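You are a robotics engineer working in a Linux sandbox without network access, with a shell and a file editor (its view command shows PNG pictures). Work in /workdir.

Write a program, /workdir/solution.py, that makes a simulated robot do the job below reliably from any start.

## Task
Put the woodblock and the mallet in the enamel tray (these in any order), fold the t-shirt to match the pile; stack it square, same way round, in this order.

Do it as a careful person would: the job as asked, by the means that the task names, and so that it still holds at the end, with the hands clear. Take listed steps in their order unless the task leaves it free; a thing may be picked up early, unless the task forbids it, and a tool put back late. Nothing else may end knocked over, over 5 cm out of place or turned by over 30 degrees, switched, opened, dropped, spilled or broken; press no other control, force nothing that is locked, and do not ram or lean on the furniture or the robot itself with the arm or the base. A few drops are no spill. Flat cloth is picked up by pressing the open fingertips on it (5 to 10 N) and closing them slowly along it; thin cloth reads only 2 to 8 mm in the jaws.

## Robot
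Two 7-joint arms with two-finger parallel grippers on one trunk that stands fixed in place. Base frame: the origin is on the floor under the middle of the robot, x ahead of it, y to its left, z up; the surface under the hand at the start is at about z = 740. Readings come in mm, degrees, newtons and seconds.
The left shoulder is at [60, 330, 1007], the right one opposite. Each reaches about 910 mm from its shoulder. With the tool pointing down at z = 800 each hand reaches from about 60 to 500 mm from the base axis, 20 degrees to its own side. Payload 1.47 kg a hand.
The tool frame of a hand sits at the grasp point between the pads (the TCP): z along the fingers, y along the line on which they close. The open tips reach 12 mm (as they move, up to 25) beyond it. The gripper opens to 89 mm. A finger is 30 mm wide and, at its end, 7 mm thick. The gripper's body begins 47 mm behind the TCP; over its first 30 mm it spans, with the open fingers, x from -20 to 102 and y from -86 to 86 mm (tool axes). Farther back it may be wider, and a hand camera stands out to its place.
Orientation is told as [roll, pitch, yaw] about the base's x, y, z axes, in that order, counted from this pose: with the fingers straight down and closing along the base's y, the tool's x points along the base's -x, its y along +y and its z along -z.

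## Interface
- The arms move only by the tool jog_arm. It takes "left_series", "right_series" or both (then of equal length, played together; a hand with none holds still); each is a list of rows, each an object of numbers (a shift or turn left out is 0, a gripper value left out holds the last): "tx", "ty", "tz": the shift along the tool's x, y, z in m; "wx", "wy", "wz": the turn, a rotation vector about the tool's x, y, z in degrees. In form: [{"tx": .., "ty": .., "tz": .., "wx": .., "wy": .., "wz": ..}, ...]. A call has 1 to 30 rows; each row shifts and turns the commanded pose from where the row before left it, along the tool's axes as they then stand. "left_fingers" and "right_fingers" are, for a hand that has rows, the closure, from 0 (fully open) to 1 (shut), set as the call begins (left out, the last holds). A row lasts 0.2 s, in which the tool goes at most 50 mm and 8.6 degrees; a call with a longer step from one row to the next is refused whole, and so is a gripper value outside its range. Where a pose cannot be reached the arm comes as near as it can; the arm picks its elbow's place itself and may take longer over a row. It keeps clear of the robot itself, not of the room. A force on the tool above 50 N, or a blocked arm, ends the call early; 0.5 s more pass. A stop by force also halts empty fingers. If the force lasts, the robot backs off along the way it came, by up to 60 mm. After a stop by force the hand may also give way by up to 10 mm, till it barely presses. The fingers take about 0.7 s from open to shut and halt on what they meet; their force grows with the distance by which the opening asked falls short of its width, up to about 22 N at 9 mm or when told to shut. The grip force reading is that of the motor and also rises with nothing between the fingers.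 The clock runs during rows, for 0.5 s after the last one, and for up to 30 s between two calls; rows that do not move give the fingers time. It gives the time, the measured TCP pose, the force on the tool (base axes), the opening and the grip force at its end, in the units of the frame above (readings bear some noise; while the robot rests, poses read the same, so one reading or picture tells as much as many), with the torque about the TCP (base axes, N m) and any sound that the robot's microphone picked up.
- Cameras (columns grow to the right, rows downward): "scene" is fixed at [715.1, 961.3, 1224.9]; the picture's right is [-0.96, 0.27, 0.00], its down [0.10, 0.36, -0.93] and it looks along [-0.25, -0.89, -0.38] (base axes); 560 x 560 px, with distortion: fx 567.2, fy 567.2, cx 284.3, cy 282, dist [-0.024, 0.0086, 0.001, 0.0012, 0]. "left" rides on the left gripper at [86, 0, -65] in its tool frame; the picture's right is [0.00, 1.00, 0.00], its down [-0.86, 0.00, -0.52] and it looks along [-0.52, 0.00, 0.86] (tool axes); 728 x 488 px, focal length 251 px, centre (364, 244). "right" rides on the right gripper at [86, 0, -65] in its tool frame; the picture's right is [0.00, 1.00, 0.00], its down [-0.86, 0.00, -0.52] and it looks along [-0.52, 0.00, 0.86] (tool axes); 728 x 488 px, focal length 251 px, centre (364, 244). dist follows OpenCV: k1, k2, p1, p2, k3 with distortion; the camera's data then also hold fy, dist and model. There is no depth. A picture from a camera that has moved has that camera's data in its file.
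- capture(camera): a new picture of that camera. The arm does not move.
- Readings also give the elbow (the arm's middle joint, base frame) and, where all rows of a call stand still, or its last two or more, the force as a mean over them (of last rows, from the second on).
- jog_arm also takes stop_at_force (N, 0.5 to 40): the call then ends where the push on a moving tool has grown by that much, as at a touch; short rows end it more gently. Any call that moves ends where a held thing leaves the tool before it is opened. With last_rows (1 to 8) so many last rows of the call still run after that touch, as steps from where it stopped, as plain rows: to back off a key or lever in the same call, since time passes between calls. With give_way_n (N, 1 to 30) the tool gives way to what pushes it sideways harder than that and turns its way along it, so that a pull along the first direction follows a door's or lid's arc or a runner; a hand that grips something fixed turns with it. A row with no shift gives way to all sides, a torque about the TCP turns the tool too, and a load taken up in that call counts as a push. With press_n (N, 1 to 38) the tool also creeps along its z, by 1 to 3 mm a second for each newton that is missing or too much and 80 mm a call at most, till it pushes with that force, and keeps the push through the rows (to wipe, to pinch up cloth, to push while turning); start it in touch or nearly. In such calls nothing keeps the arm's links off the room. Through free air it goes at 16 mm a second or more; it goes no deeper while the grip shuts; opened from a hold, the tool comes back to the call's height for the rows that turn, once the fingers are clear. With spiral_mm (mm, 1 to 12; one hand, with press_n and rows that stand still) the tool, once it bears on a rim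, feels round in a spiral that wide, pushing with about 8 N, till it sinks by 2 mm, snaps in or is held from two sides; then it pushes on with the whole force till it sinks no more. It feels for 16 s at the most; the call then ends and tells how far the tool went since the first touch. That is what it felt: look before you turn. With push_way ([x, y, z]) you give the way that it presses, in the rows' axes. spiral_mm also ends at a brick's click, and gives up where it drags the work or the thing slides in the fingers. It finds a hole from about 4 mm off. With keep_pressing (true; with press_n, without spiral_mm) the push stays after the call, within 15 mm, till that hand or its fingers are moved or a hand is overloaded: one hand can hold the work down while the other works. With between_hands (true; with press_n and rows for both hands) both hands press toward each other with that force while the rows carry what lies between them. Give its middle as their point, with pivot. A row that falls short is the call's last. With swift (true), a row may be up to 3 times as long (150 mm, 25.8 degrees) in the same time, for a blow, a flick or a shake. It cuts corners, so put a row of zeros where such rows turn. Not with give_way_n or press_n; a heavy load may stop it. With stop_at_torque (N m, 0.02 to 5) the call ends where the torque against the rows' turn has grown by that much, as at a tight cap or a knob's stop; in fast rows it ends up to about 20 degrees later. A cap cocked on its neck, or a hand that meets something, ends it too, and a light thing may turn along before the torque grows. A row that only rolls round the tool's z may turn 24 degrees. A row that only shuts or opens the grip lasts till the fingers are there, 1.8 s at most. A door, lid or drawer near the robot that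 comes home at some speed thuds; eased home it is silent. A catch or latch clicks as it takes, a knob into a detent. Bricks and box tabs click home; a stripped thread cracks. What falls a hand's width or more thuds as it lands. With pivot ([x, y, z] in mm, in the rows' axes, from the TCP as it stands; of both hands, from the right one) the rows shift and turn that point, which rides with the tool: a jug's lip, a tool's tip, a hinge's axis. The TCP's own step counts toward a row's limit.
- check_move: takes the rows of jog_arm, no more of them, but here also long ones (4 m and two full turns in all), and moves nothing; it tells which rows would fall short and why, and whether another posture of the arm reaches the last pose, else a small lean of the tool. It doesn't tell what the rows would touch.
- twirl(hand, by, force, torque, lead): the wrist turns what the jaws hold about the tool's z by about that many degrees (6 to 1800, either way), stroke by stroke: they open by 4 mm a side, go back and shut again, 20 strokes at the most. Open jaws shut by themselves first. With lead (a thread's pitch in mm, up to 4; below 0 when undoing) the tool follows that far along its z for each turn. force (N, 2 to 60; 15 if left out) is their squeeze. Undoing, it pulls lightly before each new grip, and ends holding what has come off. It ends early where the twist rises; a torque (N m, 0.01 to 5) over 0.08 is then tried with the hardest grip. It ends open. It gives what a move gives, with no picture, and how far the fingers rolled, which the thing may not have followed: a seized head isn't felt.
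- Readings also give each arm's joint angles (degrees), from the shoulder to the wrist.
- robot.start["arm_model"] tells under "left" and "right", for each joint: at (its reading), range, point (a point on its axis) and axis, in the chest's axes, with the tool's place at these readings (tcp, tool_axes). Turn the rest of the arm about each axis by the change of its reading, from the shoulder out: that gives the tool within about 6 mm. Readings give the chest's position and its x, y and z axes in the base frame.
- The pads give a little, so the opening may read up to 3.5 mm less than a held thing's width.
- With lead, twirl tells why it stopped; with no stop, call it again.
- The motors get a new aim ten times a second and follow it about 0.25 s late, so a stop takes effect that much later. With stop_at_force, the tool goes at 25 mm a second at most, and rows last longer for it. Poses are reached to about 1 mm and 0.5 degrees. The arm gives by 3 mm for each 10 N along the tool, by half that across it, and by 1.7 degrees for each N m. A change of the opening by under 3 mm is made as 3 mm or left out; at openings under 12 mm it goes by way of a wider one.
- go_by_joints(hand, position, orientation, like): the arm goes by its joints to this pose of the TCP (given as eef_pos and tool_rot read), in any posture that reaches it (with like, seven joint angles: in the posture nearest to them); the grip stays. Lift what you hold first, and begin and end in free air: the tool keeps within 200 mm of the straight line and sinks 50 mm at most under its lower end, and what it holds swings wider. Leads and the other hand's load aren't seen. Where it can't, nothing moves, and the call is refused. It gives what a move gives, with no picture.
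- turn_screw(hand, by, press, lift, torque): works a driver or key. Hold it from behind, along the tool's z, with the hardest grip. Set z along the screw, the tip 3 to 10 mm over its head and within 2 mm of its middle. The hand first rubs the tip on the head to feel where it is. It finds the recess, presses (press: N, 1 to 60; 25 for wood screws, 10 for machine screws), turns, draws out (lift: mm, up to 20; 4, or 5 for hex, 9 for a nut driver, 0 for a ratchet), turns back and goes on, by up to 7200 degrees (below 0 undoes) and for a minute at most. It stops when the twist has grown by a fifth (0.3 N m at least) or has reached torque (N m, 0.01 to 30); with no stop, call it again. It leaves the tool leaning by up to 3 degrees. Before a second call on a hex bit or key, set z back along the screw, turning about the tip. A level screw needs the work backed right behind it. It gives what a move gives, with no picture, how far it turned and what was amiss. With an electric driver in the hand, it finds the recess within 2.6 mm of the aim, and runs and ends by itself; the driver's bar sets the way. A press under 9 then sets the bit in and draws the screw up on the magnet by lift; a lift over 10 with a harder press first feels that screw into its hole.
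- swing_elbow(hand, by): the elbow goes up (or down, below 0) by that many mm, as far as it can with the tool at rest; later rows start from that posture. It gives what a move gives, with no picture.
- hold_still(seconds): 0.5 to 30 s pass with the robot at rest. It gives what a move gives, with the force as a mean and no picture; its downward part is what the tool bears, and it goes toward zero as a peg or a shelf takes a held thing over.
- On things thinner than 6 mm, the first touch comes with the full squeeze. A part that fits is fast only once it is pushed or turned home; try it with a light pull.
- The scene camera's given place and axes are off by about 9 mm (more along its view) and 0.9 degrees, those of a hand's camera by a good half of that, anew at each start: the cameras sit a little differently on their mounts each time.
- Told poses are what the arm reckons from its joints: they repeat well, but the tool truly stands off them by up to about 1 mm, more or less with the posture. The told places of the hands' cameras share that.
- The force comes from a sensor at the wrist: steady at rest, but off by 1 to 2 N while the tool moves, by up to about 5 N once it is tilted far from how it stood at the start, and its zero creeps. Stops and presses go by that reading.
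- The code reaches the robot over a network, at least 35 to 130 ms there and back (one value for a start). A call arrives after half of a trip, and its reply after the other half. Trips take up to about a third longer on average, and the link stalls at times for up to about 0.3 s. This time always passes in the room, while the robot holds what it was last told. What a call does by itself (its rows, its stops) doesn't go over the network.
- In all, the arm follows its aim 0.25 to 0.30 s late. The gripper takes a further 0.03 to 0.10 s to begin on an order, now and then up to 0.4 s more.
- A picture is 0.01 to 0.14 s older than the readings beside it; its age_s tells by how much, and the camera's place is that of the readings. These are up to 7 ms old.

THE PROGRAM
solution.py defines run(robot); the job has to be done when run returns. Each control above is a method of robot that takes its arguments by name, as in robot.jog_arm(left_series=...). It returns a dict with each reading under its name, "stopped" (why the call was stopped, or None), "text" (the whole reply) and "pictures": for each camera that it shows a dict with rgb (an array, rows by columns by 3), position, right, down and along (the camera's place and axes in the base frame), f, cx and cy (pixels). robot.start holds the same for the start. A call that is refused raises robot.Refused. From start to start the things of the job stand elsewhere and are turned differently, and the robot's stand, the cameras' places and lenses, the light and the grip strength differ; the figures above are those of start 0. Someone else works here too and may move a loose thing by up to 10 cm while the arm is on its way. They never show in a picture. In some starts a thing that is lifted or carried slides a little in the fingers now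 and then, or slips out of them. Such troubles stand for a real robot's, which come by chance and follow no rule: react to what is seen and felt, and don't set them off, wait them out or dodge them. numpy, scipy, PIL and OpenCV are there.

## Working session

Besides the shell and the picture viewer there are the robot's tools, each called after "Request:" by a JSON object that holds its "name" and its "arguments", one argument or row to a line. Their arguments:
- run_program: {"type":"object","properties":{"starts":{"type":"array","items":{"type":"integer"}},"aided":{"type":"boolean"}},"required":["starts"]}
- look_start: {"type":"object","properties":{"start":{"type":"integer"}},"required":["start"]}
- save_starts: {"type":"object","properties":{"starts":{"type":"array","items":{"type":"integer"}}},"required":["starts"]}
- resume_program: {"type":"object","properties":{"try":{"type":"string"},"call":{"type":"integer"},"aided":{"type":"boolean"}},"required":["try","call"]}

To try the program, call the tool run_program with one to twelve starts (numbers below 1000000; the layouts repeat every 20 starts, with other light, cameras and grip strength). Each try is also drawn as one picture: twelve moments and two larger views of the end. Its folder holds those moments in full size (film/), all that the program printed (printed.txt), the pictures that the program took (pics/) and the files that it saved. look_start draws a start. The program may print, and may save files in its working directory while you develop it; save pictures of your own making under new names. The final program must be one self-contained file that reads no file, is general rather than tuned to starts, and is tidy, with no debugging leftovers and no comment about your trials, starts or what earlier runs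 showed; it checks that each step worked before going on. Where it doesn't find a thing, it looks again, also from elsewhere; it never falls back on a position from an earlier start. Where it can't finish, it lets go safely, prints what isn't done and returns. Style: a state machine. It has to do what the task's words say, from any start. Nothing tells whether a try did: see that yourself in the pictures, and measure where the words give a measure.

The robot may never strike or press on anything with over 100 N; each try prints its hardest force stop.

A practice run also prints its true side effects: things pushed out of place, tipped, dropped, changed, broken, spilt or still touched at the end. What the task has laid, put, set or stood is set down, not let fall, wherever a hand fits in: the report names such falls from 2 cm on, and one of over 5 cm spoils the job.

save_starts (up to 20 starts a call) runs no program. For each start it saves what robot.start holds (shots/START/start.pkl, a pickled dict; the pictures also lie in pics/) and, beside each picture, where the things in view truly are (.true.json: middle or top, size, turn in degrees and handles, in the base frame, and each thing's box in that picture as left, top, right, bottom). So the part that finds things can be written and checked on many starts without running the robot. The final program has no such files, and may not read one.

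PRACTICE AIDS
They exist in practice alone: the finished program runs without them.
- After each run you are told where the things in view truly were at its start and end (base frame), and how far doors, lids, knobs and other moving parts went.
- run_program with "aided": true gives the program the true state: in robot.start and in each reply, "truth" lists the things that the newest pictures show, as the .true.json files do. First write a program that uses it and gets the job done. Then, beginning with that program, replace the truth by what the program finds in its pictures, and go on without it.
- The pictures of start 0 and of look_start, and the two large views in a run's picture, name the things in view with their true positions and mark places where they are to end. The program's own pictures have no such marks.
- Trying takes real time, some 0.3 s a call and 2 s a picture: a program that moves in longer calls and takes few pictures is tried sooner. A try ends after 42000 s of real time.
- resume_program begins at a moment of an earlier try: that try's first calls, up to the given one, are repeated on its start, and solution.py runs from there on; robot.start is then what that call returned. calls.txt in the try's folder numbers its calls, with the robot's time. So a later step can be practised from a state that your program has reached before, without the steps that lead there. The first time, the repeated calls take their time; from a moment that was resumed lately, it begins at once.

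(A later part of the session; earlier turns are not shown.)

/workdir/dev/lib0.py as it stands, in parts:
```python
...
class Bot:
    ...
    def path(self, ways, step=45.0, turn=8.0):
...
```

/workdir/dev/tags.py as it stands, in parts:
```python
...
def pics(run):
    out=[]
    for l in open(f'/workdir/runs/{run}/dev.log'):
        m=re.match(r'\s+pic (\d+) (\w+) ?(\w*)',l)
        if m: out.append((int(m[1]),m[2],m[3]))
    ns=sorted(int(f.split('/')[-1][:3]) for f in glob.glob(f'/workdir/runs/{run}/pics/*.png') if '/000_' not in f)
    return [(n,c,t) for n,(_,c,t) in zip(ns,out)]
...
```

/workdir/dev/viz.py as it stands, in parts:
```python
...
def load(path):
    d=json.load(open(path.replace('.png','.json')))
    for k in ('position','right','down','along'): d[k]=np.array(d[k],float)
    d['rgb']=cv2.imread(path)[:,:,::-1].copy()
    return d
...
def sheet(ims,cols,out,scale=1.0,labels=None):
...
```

```bash
cd /workdir; for s in 35 38 46 50; do grep -B2 "not found" runs/009_start$s/dev.log | cut -c1-110 | tr '\n' '|'; echo; done; cat > /tmp/a.py <<'E'
import sys
sys.path.insert(0,'/workdir/dev')
from tags import *
import re
I=[];L=[]
for s in (35,38,46,50):
    run=f'009_start{s}'; P=pics(run); k=0
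    for l in open(f'/workdir/runs/{run}/dev.log'):
        if re.match(r'\s+pic',l): k+=1
        if 'not found' in l:
            n,c,t=P[k-1]; I.append(load(f'/workdir/runs/{run}/pics/{n:03d}_{c}.png')['rgb']); L.append(f'{s}:{n} {t}')
P=pics('009_start51'); n,c,t=P[6]; I.append(load(f'/workdir/runs/009_start51/pics/{n:03d}_{c}.png')['rgb']); L.append(f'51:{n}')
sheet(I,3,'/tmp/seq.png',0.8,L)
E
python3 /tmp/a.py
```

```text
== put_away|   pic 14 left |   not found from 344.5606994628906 289.43280029296875|
== put_away|   pic 14 left |   not found from 350.7415771484375 335.7864990234375|
== put_away|   pic 14 left |   not found from 350.44000244140625 287.08001708984375|
== put_away|   pic 14 left |   not found from 367.1716613769531 341.2789611816406|
```

View /tmp/seq.png

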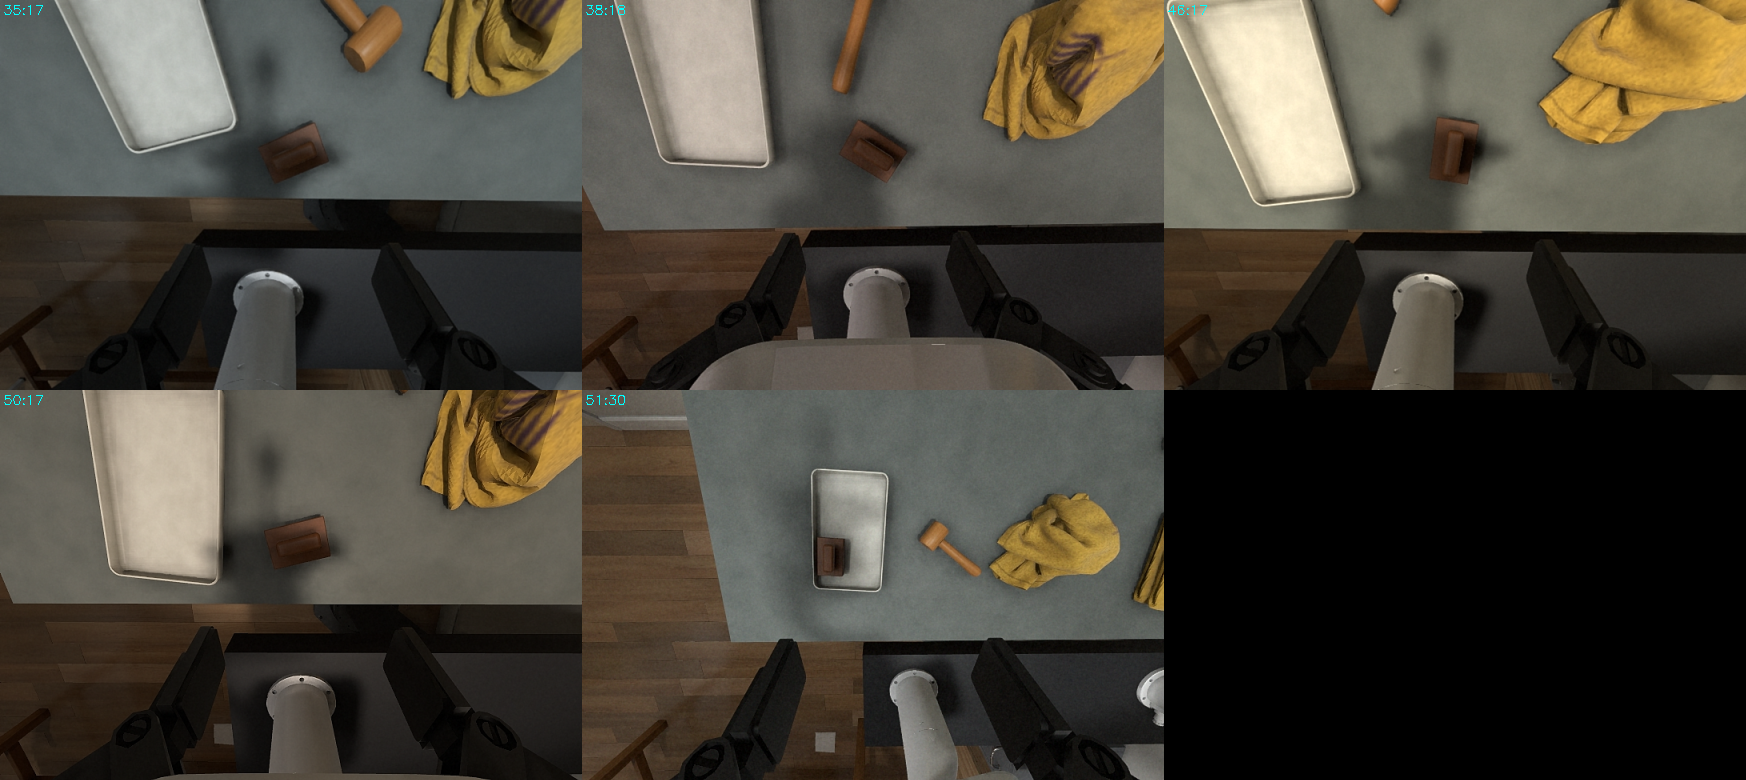

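```bash
cd /workdir; ls; wc -l dev/*.py; cat dev/build.sh; cat dev/job.py
```

```text
dev
old
pics
runs
shots
solution.py
start0
    18 dev/chroma.py
    48 dev/devlog.py
    17 dev/devtools.py
    52 dev/dry.py
    42 dev/e1.py
    41 dev/e2.py
   188 dev/e3.py
   571 dev/job.py
    41 dev/k1.py
    12 dev/key.py
    21 dev/kin.py
    14 dev/lab.py
   119 dev/lib0.py
    40 dev/mock.py
   112 dev/mock2.py
   114 dev/mock3.py
   254 dev/motion.py
    17 dev/mounts.py
    13 dev/pk.py
    26 dev/seq.py
    15 dev/show4.py
    17 dev/t1.py
    27 dev/t2.py
    12 dev/t3.py
    45 dev/tags.py
   270 dev/vision.py
    26 dev/viz.py
  2172 total
cd /workdir; cat dev/devlog.py dev/motion.py dev/vision.py dev/job.py > solution.py


TOOLS = {
    "woodblock": dict(grip=0.0, height=27.0, room=70.0, slots=((-45, 34), (45, 34), (-45, -34), (45, -34))),
    "mallet": dict(grip=16.0, height=4.0, room=45.0, slots=((0, -32), (0, 32))),
}
CARRY = 42.0
PACKET_LENGTH = 229.0


class Mishap(Exception):
    """A step did not come out as it should."""


def require(condition, what):
    if not condition:
        raise Mishap(what)


def arc(start, end):
    """The way of a pinched edge over to its new place."""
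    radius = np.linalg.norm(end[:2] - start[:2]) / 2
    start = pose(start, TABLE + 8, start[3], start[4:])
    return [shifted(start + (end - start) * (1 - np.cos(t)) / 2, z=0.74 * radius * np.sin(t))
            for t in np.radians((30, 60, 90, 120, 150, 180))]


def clear_above(poses):
    """Poses over the given ones from which the hands can travel: high, and the left well off the right."""
    above = {h: shifted(p, z=max(0, TABLE + 180 - p[2])) for h, p in poses.items()}
    if len(poses) == 2:
        span = poses["left"][:2] - poses["right"][:2]
        above["left"] = shifted(above["left"], unit(span) * max(0, 300 - np.linalg.norm(span)))
    return above


class Job:
    """Each state is a method that does one step, checks it and returns the next state."""

    def __init__(self, robot):
        self.robot, self.arms = robot, Arms(robot)
        self.error = {h: np.zeros(3) for h in HANDS}
        self.edge, self.near, self.lane = 300.0, 300.0, 50.0
        self.tray = self.pile = self.pile_mask = None
        self.tools, self.tool = {}, None
        self.sight = self.shirt = self.frame = None
        self.length = self.hem_width = self.hem_half = self.side = self.face_up = None
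        self.folded = []
        self.resume = self.survey
        self.last_seen = np.array([500.0, 0.0])

    # Looking

    def parked(self, hand):
        return pose((450, self.lane + SIDE[hand] * 320), 1000, SIDE[hand] * 180)

    def move(self, to, then=None):
        """Takes hands through free air to new poses; a hand with none goes out of the way first."""
        order = sorted(HANDS, key=lambda h: (h in to, SIDE[h] * (self.arms.aim[h][1] - to.get(h, self.arms.aim[h])[1])))
        require(all(self.arms.travel(h, to.get(h, self.parked(h)), (then or {}).get(h, ())) for h in order), "a hand did not get to its place")

    def picture(self, hand, tag=""):
        reply = self.robot.capture(camera=hand)
        log(f"   pic {self.robot.n} {hand} {tag}"); told(reply, tag if tag in ("inspect", "sides", "packet", "end") else "")  #DEV
        return reply["pictures"][hand]

    def look(self, hand, above, height=460.0, tag=""):
        self.move({hand: viewing((*above, TABLE + height), SIDE[hand] * 180)})
        if self.arms.width(hand) < 80:
            self.arms.fingers({hand: 89})
        return self.picture(hand, tag)

    def search(self, hand, near, find, level, height=460.0, tag=""):
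        """Looks for a thing from above where it is expected, then from places round about."""
        for step in ((0, 0), (90, 0), (-90, 0), (0, 140), (0, -140), (120, 200), (120, -200)):
            x = np.clip(near[0] + step[0], max(self.edge + 90, 340 if hand == "left" else 420), 640)
            y = np.clip(near[1] + step[1], *((-150, 560) if hand == "left" else (-400, 150)))
            self.sight = Sight(self.look(hand, (x, y), height if step == (0, 0) else 460.0, tag), self.error[hand], level)
            found = find(self.sight)
            if found is not None:
                return found
            log("   not found from", x, y)  #DEV
        raise Mishap("a thing is nowhere to be seen")

    def see_shirt(self, tag="", level=TABLE + 5):
        def find(sight):
            cloth = max(sight.cloths(self.pile_mask), key=lambda c: c.area, default=None)
            return cloth if cloth and cloth.whole and cloth.area > 15000 else None

        self.shirt = self.search("left", self.last_seen, find, level, tag=tag)
        self.last_seen = self.shirt.frame.origin
        self.robot.snap("scene", tag)  #DEV
        return self.shirt

    def see_pile(self):
        def find(sight):
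            piles = [c for c in sight.cloths() if c.whole and c.fill > 0.8 and 150 < c.width < c.length < 290
                     and c.frame.origin[1] < self.last_seen[1] - 150 and print_frame(sight, c)]
            return min(piles, key=lambda c: c.frame.origin[1], default=None)

        pile = self.search("right", self.pile.origin, find, PILE_TOP, 400.0, "pile")
        self.pile, self.pile_mask = print_frame(self.sight, pile), grown(pile.mask, 24)
        self.arms.wall = min(self.arms.wall, pile.rim[:, 1].min() - 60)
        log("   pile", np.round(self.pile.origin), round(heading(self.pile.up)), f"{pile.length:.0f}x{pile.width:.0f}", [TRUTH.get("folded yellow t-shirt", {}).get(k) for k in ("centre", "yaw")])  #DEV
        return pile

    # Handling cloth

    def pinch(self, grips, width, stops):
        """Presses the open fingertips on the cloth and shuts them along it, ready to carry it through `stops`."""
        arms = self.arms
        grips = {h: within_reach(h, p, level=True) for h, p in grips.items()}
        self.move(clear_above(grips), chain([grips, *stops, clear_above(stops[-1])]))
        low = {h: shifted(p, z=overhang(p, width) - 0.5) for h, p in grips.items()}
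        require(arms.go({h: shifted(p, z=75) for h, p in low.items()}, {h: width for h in grips}), "out of reach")
        tare = {h: arms.force(h)[2] for h in grips}
        require(arms.go({h: [shifted(p, z=12), p] for h, p in low.items()}), "could not get down to the cloth")
        for _ in range(5):
            say(arms, "down")  #DEV
            push = {h: arms.force(h)[2] - tare[h] for h in grips}
            trim = {h: float(np.clip((f - 6.5) * GIVE, -3, 7)) for h, f in push.items()}
            if all(2.5 < f < 13 for f in push.values()):
                break
            arms.go({h: arms.raised(h, trim[h]) for h in grips})
        follow = {h: overhang(p, 5) - overhang(p, width) for h, p in grips.items()}
        arms.go({h: [arms.raised(h, trim[h] + share * follow[h]) for share in (0.3, 0.7, 1, 1)] for h in grips}, {h: 0 for h in grips})
        say(arms, "pinch")  #DEV
        self.check_hold(grips)

    def check_hold(self, hands):
        require(all(self.arms.width(h) > 1.1 for h in hands), "no cloth in the fingers")

    def carry(self, ways, tag="", **options):
        done = self.arms.go(ways, **options)
        say(self.arms, tag)  #DEV
        require(done, "a move with the cloth fell short")
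        self.check_hold(ways)

    def stretch(self, hands_at, half, most, pull):
        """Draws the hands apart until the cloth between them is taut; returns half the distance that keeps it so."""
        for _ in range(7):
            way = unit(self.arms.aim["left"][:2] - self.arms.aim["right"][:2])
            tension = (self.arms.force("right") - self.arms.force("left"))[:2] @ way / 2
            if tension > pull or half >= most:
                break
            half = min(most, half + (7 if tension > pull / 2 else 13))
            self.carry(hands_at(half), "stretch")
        return half - float(np.clip(2 * (tension - 1), 0, 8))

    def release(self, sweeps, width=40.0):
        """Opens the fingers and strokes them off over the cloth's edge, so that it falls flat."""
        aim = self.arms.aim
        self.arms.go({h: [shifted(aim[h], z=0.3), shifted(aim[h], z=0.6), shifted(aim[h], sweep, 4), shifted(aim[h], sweep, 70)]
                      for h, sweep in sweeps.items()}, {h: width for h in sweeps}, step=36)
        say(self.arms, "release")  #DEV
        self.withdraw(sweeps)

    def withdraw(self, hands):
        """Lifts the hands to where they can travel, and apart if they are close."""
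        above = clear_above(self.arms.aim)
        self.arms.go({h: above[h] for h in hands})

    def let_go(self):
        """Lowers whatever the hands hold onto the table, opens them and lifts them clear."""
        arms = self.arms
        holding = [h for h in HANDS if 1.1 < arms.width(h) < 26]
        if holding:
            middle = np.mean([arms.aim[h][:2] for h in holding], 0)
            back = np.clip(middle, (self.edge + 150, self.lane - 60), (self.edge + 330, self.lane + 60)) - middle
            if min(arms.aim[h][2] for h in holding) > TABLE + 90:
                arms.go({h: shifted(arms.aim[h], back) for h in holding})
            arms.go({h: arms.raised(h, min(0, TABLE + 70 - arms.aim[h][2])) for h in holding})
        for h in HANDS:
            arms.fingers({h: max(45, arms.width(h))})
        self.withdraw(HANDS)

    # States

    def survey(self):
        """Calibrates both hand cameras and finds the table's edge, the shirt and the pile."""
        eyes = {"left": (440, 200, 1150), "right": (440, -220, 1150)}
        pictures = {h: [] for h in HANDS}
        self.arms.fingers({h: 89 for h in HANDS})
        for yaw in (15, 195):
            self.move({h: viewing(eyes[h], SIDE[h] * yaw) for h in HANDS})
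            for h in HANDS:
                pictures[h].append(self.picture(h))
        sights = {}
        for h in HANDS:
            depth = error_along_view(pictures[h])
            shift = error_across_view(*(Sight(p, (0, 0, depth), TABLE) for p in pictures[h]))
            require(shift is not None, "the two views do not agree")
            self.error[h] = np.array([*shift, depth])
            sights[h] = [Sight(p, self.error[h], TABLE) for p in pictures[h]]
        self.edge = near_edge([sights[h][1] for h in HANDS])
        require(self.edge is not None, "no table edge")
        self.near = max(self.edge - 22, 255.0)
        piles = [c for s in sights["right"] for c in s.cloths() if c.area > 20000]
        require(piles, "no pile")
        pile = min(piles, key=lambda c: c.frame.origin[1])
        self.pile = pile.frame
        heaps = [c for h in HANDS for s in sights[h] for c in s.cloths() if c.frame.origin[1] > pile.frame.origin[1] + 150]
        self.last_seen = np.mean([c.frame.origin for c in heaps], 0) if heaps else np.array([self.edge + 240, 0])
        self.lane = float(self.last_seen[1] + 30)
        log("   error", {h: np.round(e, 1).tolist() for h, e in self.error.items()}, "edge", self.edge, "heap", np.round(self.last_seen))  #DEV
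        return self.check_tools

    def in_tray(self, tool):
        u, v = self.tray.local(tool.rim)
        return np.abs(u).max() < TRAY_SIZE[0] / 2 + 4 and np.abs(v).max() < TRAY_SIZE[1] / 2 + 4

    def see_tool(self, name, near, height=460.0):
        return self.search("left", near, lambda s: find_tool(s, name, self.edge), TABLE + 20, height)

    def check_tools(self):
        """Finds the tray and the tools, and picks the next one that is not yet in it."""
        self.resume = self.check_tools
        near = self.tray.origin if self.tray else (self.edge + 210, self.lane + 380)
        self.tray = self.search("left", (near[0], near[1] - 60), find_tray, TRAY_RIM)
        self.tray = Frame(self.tray.origin, self.tray.up * np.sign(self.tray.up[0]))
        overview = self.sight
        for name in TOOLS:
            self.tools[name] = find_tool(overview, name, self.edge) or self.see_tool(name, (self.edge + 220, self.lane + 220))
        log("   tray", np.round(self.tray.origin), round(heading(self.tray.up)), TRUTH.get("tray"), {n: (np.round(t.frame.origin).tolist(), self.in_tray(t)) for n, t in self.tools.items()})  #DEV
        self.tool = next((name for name, tool in self.tools.items() if not self.in_tray(tool)), None)
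        return self.put_away if self.tool else self.choose_lane

    def put_away(self):
        """Takes a tool by its handle and sets it down in the tray, never high above the table."""
        arms, name, kind = self.arms, self.tool, TOOLS[self.tool]
        tool = self.see_tool(name, self.tools[name].frame.origin + (20, 0), 300.0).frame
        log("   tool", name, np.round(tool.origin), round(heading(tool.up)), [TRUTH.get(name, {}).get(k) for k in ("centre", "yaw")])  #DEV
        others = np.vstack([t.rim for n, t in self.tools.items() if n != name])
        slot = max(kind["slots"], key=lambda s: min(np.linalg.norm(others - self.tray.at(*s), axis=1).min(), kind["room"]))
        turn = near_angle(heading(self.tray.up) - heading(tool.up), 0, 180)
        yaw = near_angle(heading(tool.up), 150 - turn / 2, 180)
        z = TABLE + kind["height"]
        pick = pose(tool.at(kind["grip"], 0), z, yaw)
        place = pose(self.tray.at(*slot) + kind["grip"] * towards(heading(tool.up) + turn), z, yaw + turn)
        require(arms.go({"left": [shifted(pick, z=110), shifted(pick, z=56)]}, {"left": 56}), "out of reach")
        require(arms.go({"left": pick}, step=5, stop_at_force=6), "something is under the fingers")
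        arms.fingers({"left": 0})
        say(arms, name)  #DEV
        require(14 < arms.width("left") < 25, "the handle is not in the fingers")
        beside = shifted(place, -70 * self.tray.left, CARRY)
        way = [shifted(pick, z=CARRY), pose(beside, z + CARRY, yaw), beside, shifted(place, z=CARRY)]
        if arms.go({"left": way}, step=30) and arms.width("left") > 14:
            arms.go({"left": shifted(place, z=-3)}, step=4, stop_at_force=3)
            say(arms, "set")  #DEV
            if arms.aim["left"][2] > z + 14:
                arms.go({"left": way[::-1]}, step=30)
        if arms.width("left") > 14 and arms.aim["left"][2] > z + 14:
            arms.go({"left": arms.raised("left", z - 3 - arms.aim["left"][2])}, step=4, stop_at_force=3)
        arms.fingers({"left": 42})
        self.withdraw(["left"])
        return self.check_tools

    def choose_lane(self):
        """Picks the strip of table between the tray and the pile on which the shirt is spread."""
        pile = self.see_pile()
        corners = [self.tray.at(s * TRAY_SIZE[0] / 2, -TRAY_SIZE[1] / 2)[1] for s in (1, -1)]
        nearest, farthest = pile.rim[:, 1].max() + 265, min(corners) - 262
        self.lane = float(min(farthest, max(95, nearest + 30)) if nearest < farthest else (nearest + farthest) / 2)
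        log("   lane", round(self.lane), round(nearest), round(farthest))  #DEV
        return self.inspect

    def inspect(self):
        """Decides from the shirt's outline how far it is from lying flat on its face."""
        self.resume = self.inspect
< truncated lines 308-337 >
...g[1:] + laying(220, False))
        self.carry(chain(lifting), "lift")
        half = self.stretch(lambda half: pair(hanging, half, 1150, 180), 180, 250, 1.6)
        away = print_in_view(self.picture("right")) > 2500
        self.carry(chain(laying(half, away)), "lay")
        self.release({h: (5 if away else -5, 0) for h in HANDS})
        self.last_seen = np.array([x + 280, y])
        return self.inspect

    def lay_by_hem(self):
        """Lifts the shirt by its hem corners and lays it down on its face."""
        frame, x, y = self.frame, self.near, self.lane
        far = -np.sign(frame.left[1])
        angle = heading(-far * frame.left)
        half = self.hem_width / 2 - 12
        first = 90 + 45 * far if self.face_up else 180 - 45 * far
        last = 90 - 45 * far if self.face_up else first
        away = (far > 0) != self.face_up
        hanging, between = (x + (100 if away else 380), y), (first + last) / 2

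        def laying(half):
            way = ((15, 1200), (55, 1140), (410, 785), (450, 757)) if away else ((510, 1200), (470, 1140), (98, 785), (58, 757))
            return [pair((x + u, y), half - slack, z, yaw) for (u, z), yaw, slack in zip(way, (between, between, last, last), (0, 0, 1, 4))]

        lifting = [pair(frame.at(140, 0), half, 960, first, angle=angle), pair(frame.at(200, 0), half, 1180, between, angle=angle),
                   pair(hanging, half, 1235, between)]
        self.pinch(pair(frame.at(12, 0), half, TABLE, first, angle=angle), 36, lifting + laying(half))
        self.carry(chain(lifting), "lift2")
        half = self.stretch(lambda half: pair(hanging, half, 1235, between), half, half + 26, 1.4)
        self.carry(chain(laying(half)), "lay2")
        self.last_seen = np.array([x + 255, y])
        way = np.array([1.0 if away else -1.0, 0.0])
        if V["side"] == "S1" and not self.face_up:
            self.frame = Frame(np.array([self.arms.aim["left"][0], y]) + 18 * way, -way)
            return self.fold_hem
        self.release({h: V["sweep"] * way for h in HANDS}, 26)
        return self.inspect

    def fold_hem(self):
        """Folds both hem corners in, while the hands still hold them."""
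        arms, frame = self.arms, self.frame
        for hand in HANDS:
            start, outward = arms.aim[hand], np.array([0.0, SIDE[hand]])
            roll = 2 * (SIDE[hand] * 180 - start[3])
            self.carry({hand: arc(start, pose((start[0], self.lane + SIDE[hand] * V["to"]), TABLE + 18, start[3] + roll, -14 * outward))}, "hem")
            self.robot.snap("scene", "hem")  #DEV
            self.release({hand: -10 * (frame.up + outward)}, 30)
            arms.go({hand: pose((start[0], self.lane + SIDE[hand] * 200), *arms.aim[hand][2:4])})
        self.length, self.folded = None, [("corner", 1), ("corner", -1)]
        return self.check_sides

    def own_hand(self, side):
        return "left" if side * self.frame.left[1] > 0 else "right"

    def check_sides(self):
        """Sets the shirt's frame anew after a fold, from its collar and its hem."""
        self.resume = self.check_sides
        shirt, frame = self.see_shirt("sides"), self.frame
        collar = collar_middle(shirt, frame)
        if frame.local(shirt.rim)[0].max() < 380:
            return self.inspect
        if collar is not None:
            corners = {side: hem_corner(shirt, frame, side) for side in (1, -1)}
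            untouched = [side for side in corners if all(s != side for _, s in self.folded)]
            if untouched:
                hem = corners[untouched[0]] - untouched[0] * self.hem_width / 2 * frame.left
            elif V["side"] == "S1" and ("corner", 1) in self.folded[:1]:
                hem = (corners[1] + corners[-1]) / 2
            else:
                hem = collar - self.length * frame.up
            self.frame = Frame(hem, collar - hem)
            self.length = float(np.linalg.norm(collar - hem))
        log("   frame", collar is not None, np.round(self.frame.origin), round(heading(self.frame.up), 1), "L", self.length and round(self.length), "edges", str(np.round(edges(shirt, self.frame, 14, 400)[::7]).astype(int).T.tolist()).replace(" ", ""))  #DEV
        return self.plan_side()

    def plan_side(self):
        """Picks the next part that still sticks out at a side."""
        shirt, frame = self.shirt, self.frame
        for self.side in (1, -1) if self.own_hand(1) == "left" else (-1, 1):
            corner = self.side * frame.local(hem_corner(shirt, frame, self.side))[1]
            if outermost(shirt, frame, self.side, 24)[1] > 128 and self.folded.count(("sleeve", self.side)) < 2:
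                return self.fold_sleeve
            if corner > 99 and self.folded.count(("corner", self.side)) < 2:
                return self.fold_corner
        if V.get("stroke"):  #DEV
            for self.side in (1, -1):  #DEV
                if (self.side * edges(shirt, frame, 90, 230)).max() > 97 and ("stroke", self.side) not in self.folded:  #DEV
                    return self.stroke  #DEV
        return self.fold_half

    def fold_in(self, part, start, end, height):
        """Pinches a side of the shirt at `start` and lays it over to `end`."""
        hand, way = self.own_hand(self.side), self.frame.up
        grip = pose(start, TABLE, near_angle(heading(way), SIDE[hand] * 180, 180))
        stops = [within_reach(hand, p, level=True) for p in arc(grip, pose(end, TABLE + height, grip[3]))]
        self.pinch({hand: grip}, 34, [{hand: p} for p in stops])
        self.folded.append((part, self.side))
        self.carry({hand: stops}, part)
        self.release({hand: -self.side * 30 * self.frame.left}, 34)
        return self.check_sides

    def fold_sleeve(self):
        """Folds a sleeve, and the side above it, in over the back."""
        u, out = outermost(self.shirt, self.frame, self.side, 24)
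        second = ("sleeve", -self.side) in self.folded
        return self.fold_in("sleeve", self.frame.at(u, self.side * (out - 10)), self.frame.at(u + V["up"], self.side * (212 - out)), 20 + 7 * second)

    def fold_corner(self):
        """Folds a hem corner in."""
        u, v = self.frame.local(hem_corner(self.shirt, self.frame, self.side))
        v -= self.side * 8
        return self.fold_in("corner", self.frame.at(u + 20, v), self.frame.at(20, self.side * 172 - v), 15)

    def stroke(self):
        """Strokes a side that still stands up over onto the back."""
        frame, side, hand = self.frame, self.side, self.own_hand(self.side)
        yaw = near_angle(heading(frame.left), SIDE[hand] * 230, 180)
        way = [pose(frame.at(150, side * v), TABLE + z, yaw) for v, z in ((135, 170), (135, 60), (135, 17), (85, 17), (25, 15), (20, 60))]
        self.move({hand: way[0]}, {hand: way})
        self.arms.go({hand: way[1:]}, {hand: 20}, step=30)
        self.folded.append(("stroke", side))
        self.withdraw([hand])
        return self.check_sides

    def shoulders(self, level):
        """The middle and half distance of two grips beside the collar, and where the shoulder edge runs there."""
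        left, right = np.median(edges(self.shirt, self.frame, level - 65, level - 35), 0)
        middle, half = (left + right) / 2, (left - right) / 2 - 24
        u, v = self.frame.local(self.shirt.points)
        return middle, half, np.mean([u[np.abs(v - middle - side * (half + 4)) < 3].max() for side in (1, -1)])

    def fold_half(self):
        """Folds the collar end of the long strip over onto its hem."""
        frame, shirt = self.frame, self.shirt
        angle = heading(np.sign(frame.left[1]) * frame.left)
        top = frame.local(shirt.rim)[0].max()
        hem = np.percentile(frame.local(shirt.points)[0], 0.5)
        middle, half, edge = self.shoulders(top)
        level = min(edge - 13, top - 32)
        sides = edges(shirt, frame, hem + 15, hem + 70)
        goal, self.hem_half = np.median(sides.mean(1)), np.median(sides[:, 0] - sides[:, 1]) / 2
        to = 2 * top - level - 2 * PACKET_LENGTH + 3
        log("   half", f"top {top:.0f} edge {edge:.0f} hem {hem:.0f} middle {middle:.0f} half {half:.0f} goal {goal:.0f} hem_half {self.hem_half:.0f} to {to:.0f}")  #DEV
        grips = pair(frame.at(level, middle), half, TABLE, 270, (8, 8), angle)
        ends = pair(frame.at(to, goal), half, TABLE + 28, 270, (8, 8), angle)
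        stops = [dict(zip(HANDS, stop)) for stop in zip(*(arc(grips[h], ends[h]) for h in HANDS))]
        self.pinch(grips, V["Cw"], stops + [{h: shifted(p, -40 * frame.up) for h, p in ends.items()}])
        self.carry(chain(stops), "half")
        self.robot.snap("scene", "half")  #DEV
        self.release({h: -40 * frame.up for h in HANDS}, 36)
        self.frame = Frame(frame.at(hem + 90, 0), -frame.up)
        self.last_seen = self.frame.origin
        return self.check_packet

    def check_packet(self):
        """Measures the folded shirt and sees whether it lies ready to be lifted."""
        self.resume = self.check_packet
        shirt = self.see_shirt("packet", TABLE + 16)
        self.frame, self.length = packet_frame(shirt, self.frame.up)
        log("   packet", np.round(self.frame.origin), round(heading(self.frame.up)), f"L {self.length:.0f} fill {shirt.fill:.2f}", str(np.round(edges(shirt, self.frame, -100, 100)[::5]).astype(int).T.tolist()).replace(" ", ""))  #DEV
        self.look("left", self.last_seen, 270.0, "close")  #DEV
        turned = abs(heading(self.frame.up)) > 30
        far = V["T"] == "E" and self.frame.origin[0] > self.near + 310  #DEV
        return self.turn_round if turned or far else self.stack

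    def turn_round(self):
        """Turns the folded shirt on the table under the pressed, open fingertips, till its collar points away."""
        arms, frame, hand = self.arms, self.frame, "left"
        by = -heading(frame.up)
        at = pose(frame.origin, TABLE - 10, 155 - by / 2 if abs(by) > 30 else 180)
        self.move({hand: shifted(at, z=180)})
        arms.go({hand: shifted(at, z=90)}, {hand: 89})
        tare = arms.force(hand)[2]
        arms.go({hand: [shifted(at, z=16), at]})
        for _ in range(6):
            say(arms, "press")  #DEV
            push = arms.force(hand)[2] - tare
            if 4.5 < push < 12:
                break
            arms.go({hand: arms.raised(hand, float(np.clip((push - 8) * GIVE, -4, 7)))})
        to = np.array([np.clip(frame.origin[0], self.near + 190, self.near + 250), frame.origin[1]])
        arms.go({hand: pose(to, arms.aim[hand][2], at[3] + by)})
        say(arms, "twisted")  #DEV
        self.withdraw([hand])
        self.frame, self.last_seen = Frame(to, (1, 0)), to
        return self.check_packet

    def stack(self):
        """Carries the folded shirt by its collar end and lays it on the pile, print up."""
        frame, shirt = self.frame, self.shirt
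        self.see_pile()
        pile, top = self.pile, self.length / 2
        if V["T"] == "E":
            middle, half, edge = self.shoulders(top)
            level, width, yaws, tips = edge - 22, 56, (270, -90), -13
            half, picking = min(half, self.hem_half - 18), (16, 8)
        else:
            level = top - 62
            left, right = np.median(edges(shirt, frame, level - 20, level + 10), 0)
            middle, side = (left + right) / 2, (left - right) / 2
            half = max(side - 31, min(side - 22, self.hem_half - 18))
            width, yaws, tips, picking = 2 * (side + 5 - half), (180, -180), 0, (20, 20)
        log("   stack", f"top {top:.0f} level {level:.0f} middle {middle:.0f} half {half:.0f} width {width:.0f}")  #DEV

        def hands(where, u, z, leans, slack=V["slack"], tip=0.0):
            poses = pair(where.at(u, middle), half - slack, z, 0, leans, heading(where.left))
            return {h: pose(p, z, p[3] + yaw, p[4:] + tip * where.up) for (h, p), yaw in zip(poses.items(), yaws)}

        laying = (34, -10) if V["T"] == "T" else (29, -4)
        hang, foot = top + level, -top
        high = PILE_TOP + hang + 30
        lifting = [hands(frame, level - 4, TABLE + 20, picking, tip=tips), hands(frame, level - 0.2 * hang, TABLE + 0.6 * hang, picking),
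                   hands(frame, level - 0.45 * hang, high, picking)]
        crossing = [hands(pile, foot + 40, high, laying), hands(pile, foot - 12, high - 10, laying)]
        down = {h: within_reach(h, p) for h, p in hands(pile, level, PILE_TOP + 14, laying).items()}
        lowering = [hands(pile, foot - 5, PILE_TOP + hang - 15, laying), hands(pile, level - 45, PILE_TOP + 60, laying),
                    {h: shifted(p, z=overhang(p, 40)) for h, p in down.items()}]
        self.pinch(hands(frame, level, TABLE, picking, 0.0, tips), width, lifting + crossing + lowering)
        self.carry(chain(lifting), "lift3")
        self.robot.snap("scene", "lift3"); self.picture("right", "lift3"); self.picture("left", "lift3")  #DEV
        self.carry(chain(crossing), "over", step=40)
        self.robot.snap("scene", "over"); self.picture("right", "over"); self.picture("left", "over")  #DEV
        self.carry(chain(lowering), "stack", step=30)
        self.robot.snap("scene", "down")  #DEV
        self.release({h: 28 * pile.up if V["T"] == "E" else 8 * SIDE[h] * pile.left for h in HANDS}, 40)
        return self.check_stack

    def check_stack(self):
        """Looks whether the shirt lies square on the pile."""
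        pile = self.pile
        self.look("right", (max(420, pile.origin[0]), max(-400, pile.origin[1])), 400.0, "end")  #DEV
        self.robot.snap("scene", "end")  #DEV
        self.look("right", (max(420, pile.origin[0] + 20), pile.origin[1] + 230), 230.0, "aside")  #DEV
        return None


BASE = dict(side="b", sweep=12, to=35, up=0, Cw=38, T="T", slack=3.5)
VARIANTS = {
    2: dict(side="S1", T="E", slack=0),
    13: dict(side="S1", to=24, up=14),
    14: dict(side="b", sweep=0),
    16: dict(side="S1", stroke=1),
    17: dict(side="b", T="E", slack=0, up=14),
    19: dict(side="b", Cw=32),
    6: dict(side="S1", stroke=1, T="E", slack=0, to=24),
    11: dict(side="b", up=14, sweep=20),
    15: dict(side="S1", up=14, stroke=1),
    18: dict(side="b", T="E", slack=0, sweep=0),
    4: dict(side="S1", to=24),
    10: dict(side="b", T="E", slack=0),
}


def run(robot):
    told(robot.start, ""); robot = Counting(robot)  #DEV
    V.update(BASE, **VARIANTS.get(layout(), {})); log("layout", layout(), V)  #DEV
    job = Job(robot)
    state, mishaps, steps = job.survey, 0, 0
    while state is not None:
        steps += 1
        log("==", state.__name__)  #DEV
        if steps > 44 or time.time() - T0 > 7000:
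            job.let_go()
            return print("not done: too many steps")
        try:
            state = state()
        except Mishap as mishap:
            mishaps += 1
            log("MISHAP", mishap); say(job.arms, "mishap"); robot.snap("scene", "mishap")  #DEV
            job.let_go()
            if mishaps > 3:
                return print("not done:", mishap)
            state = job.resume
```

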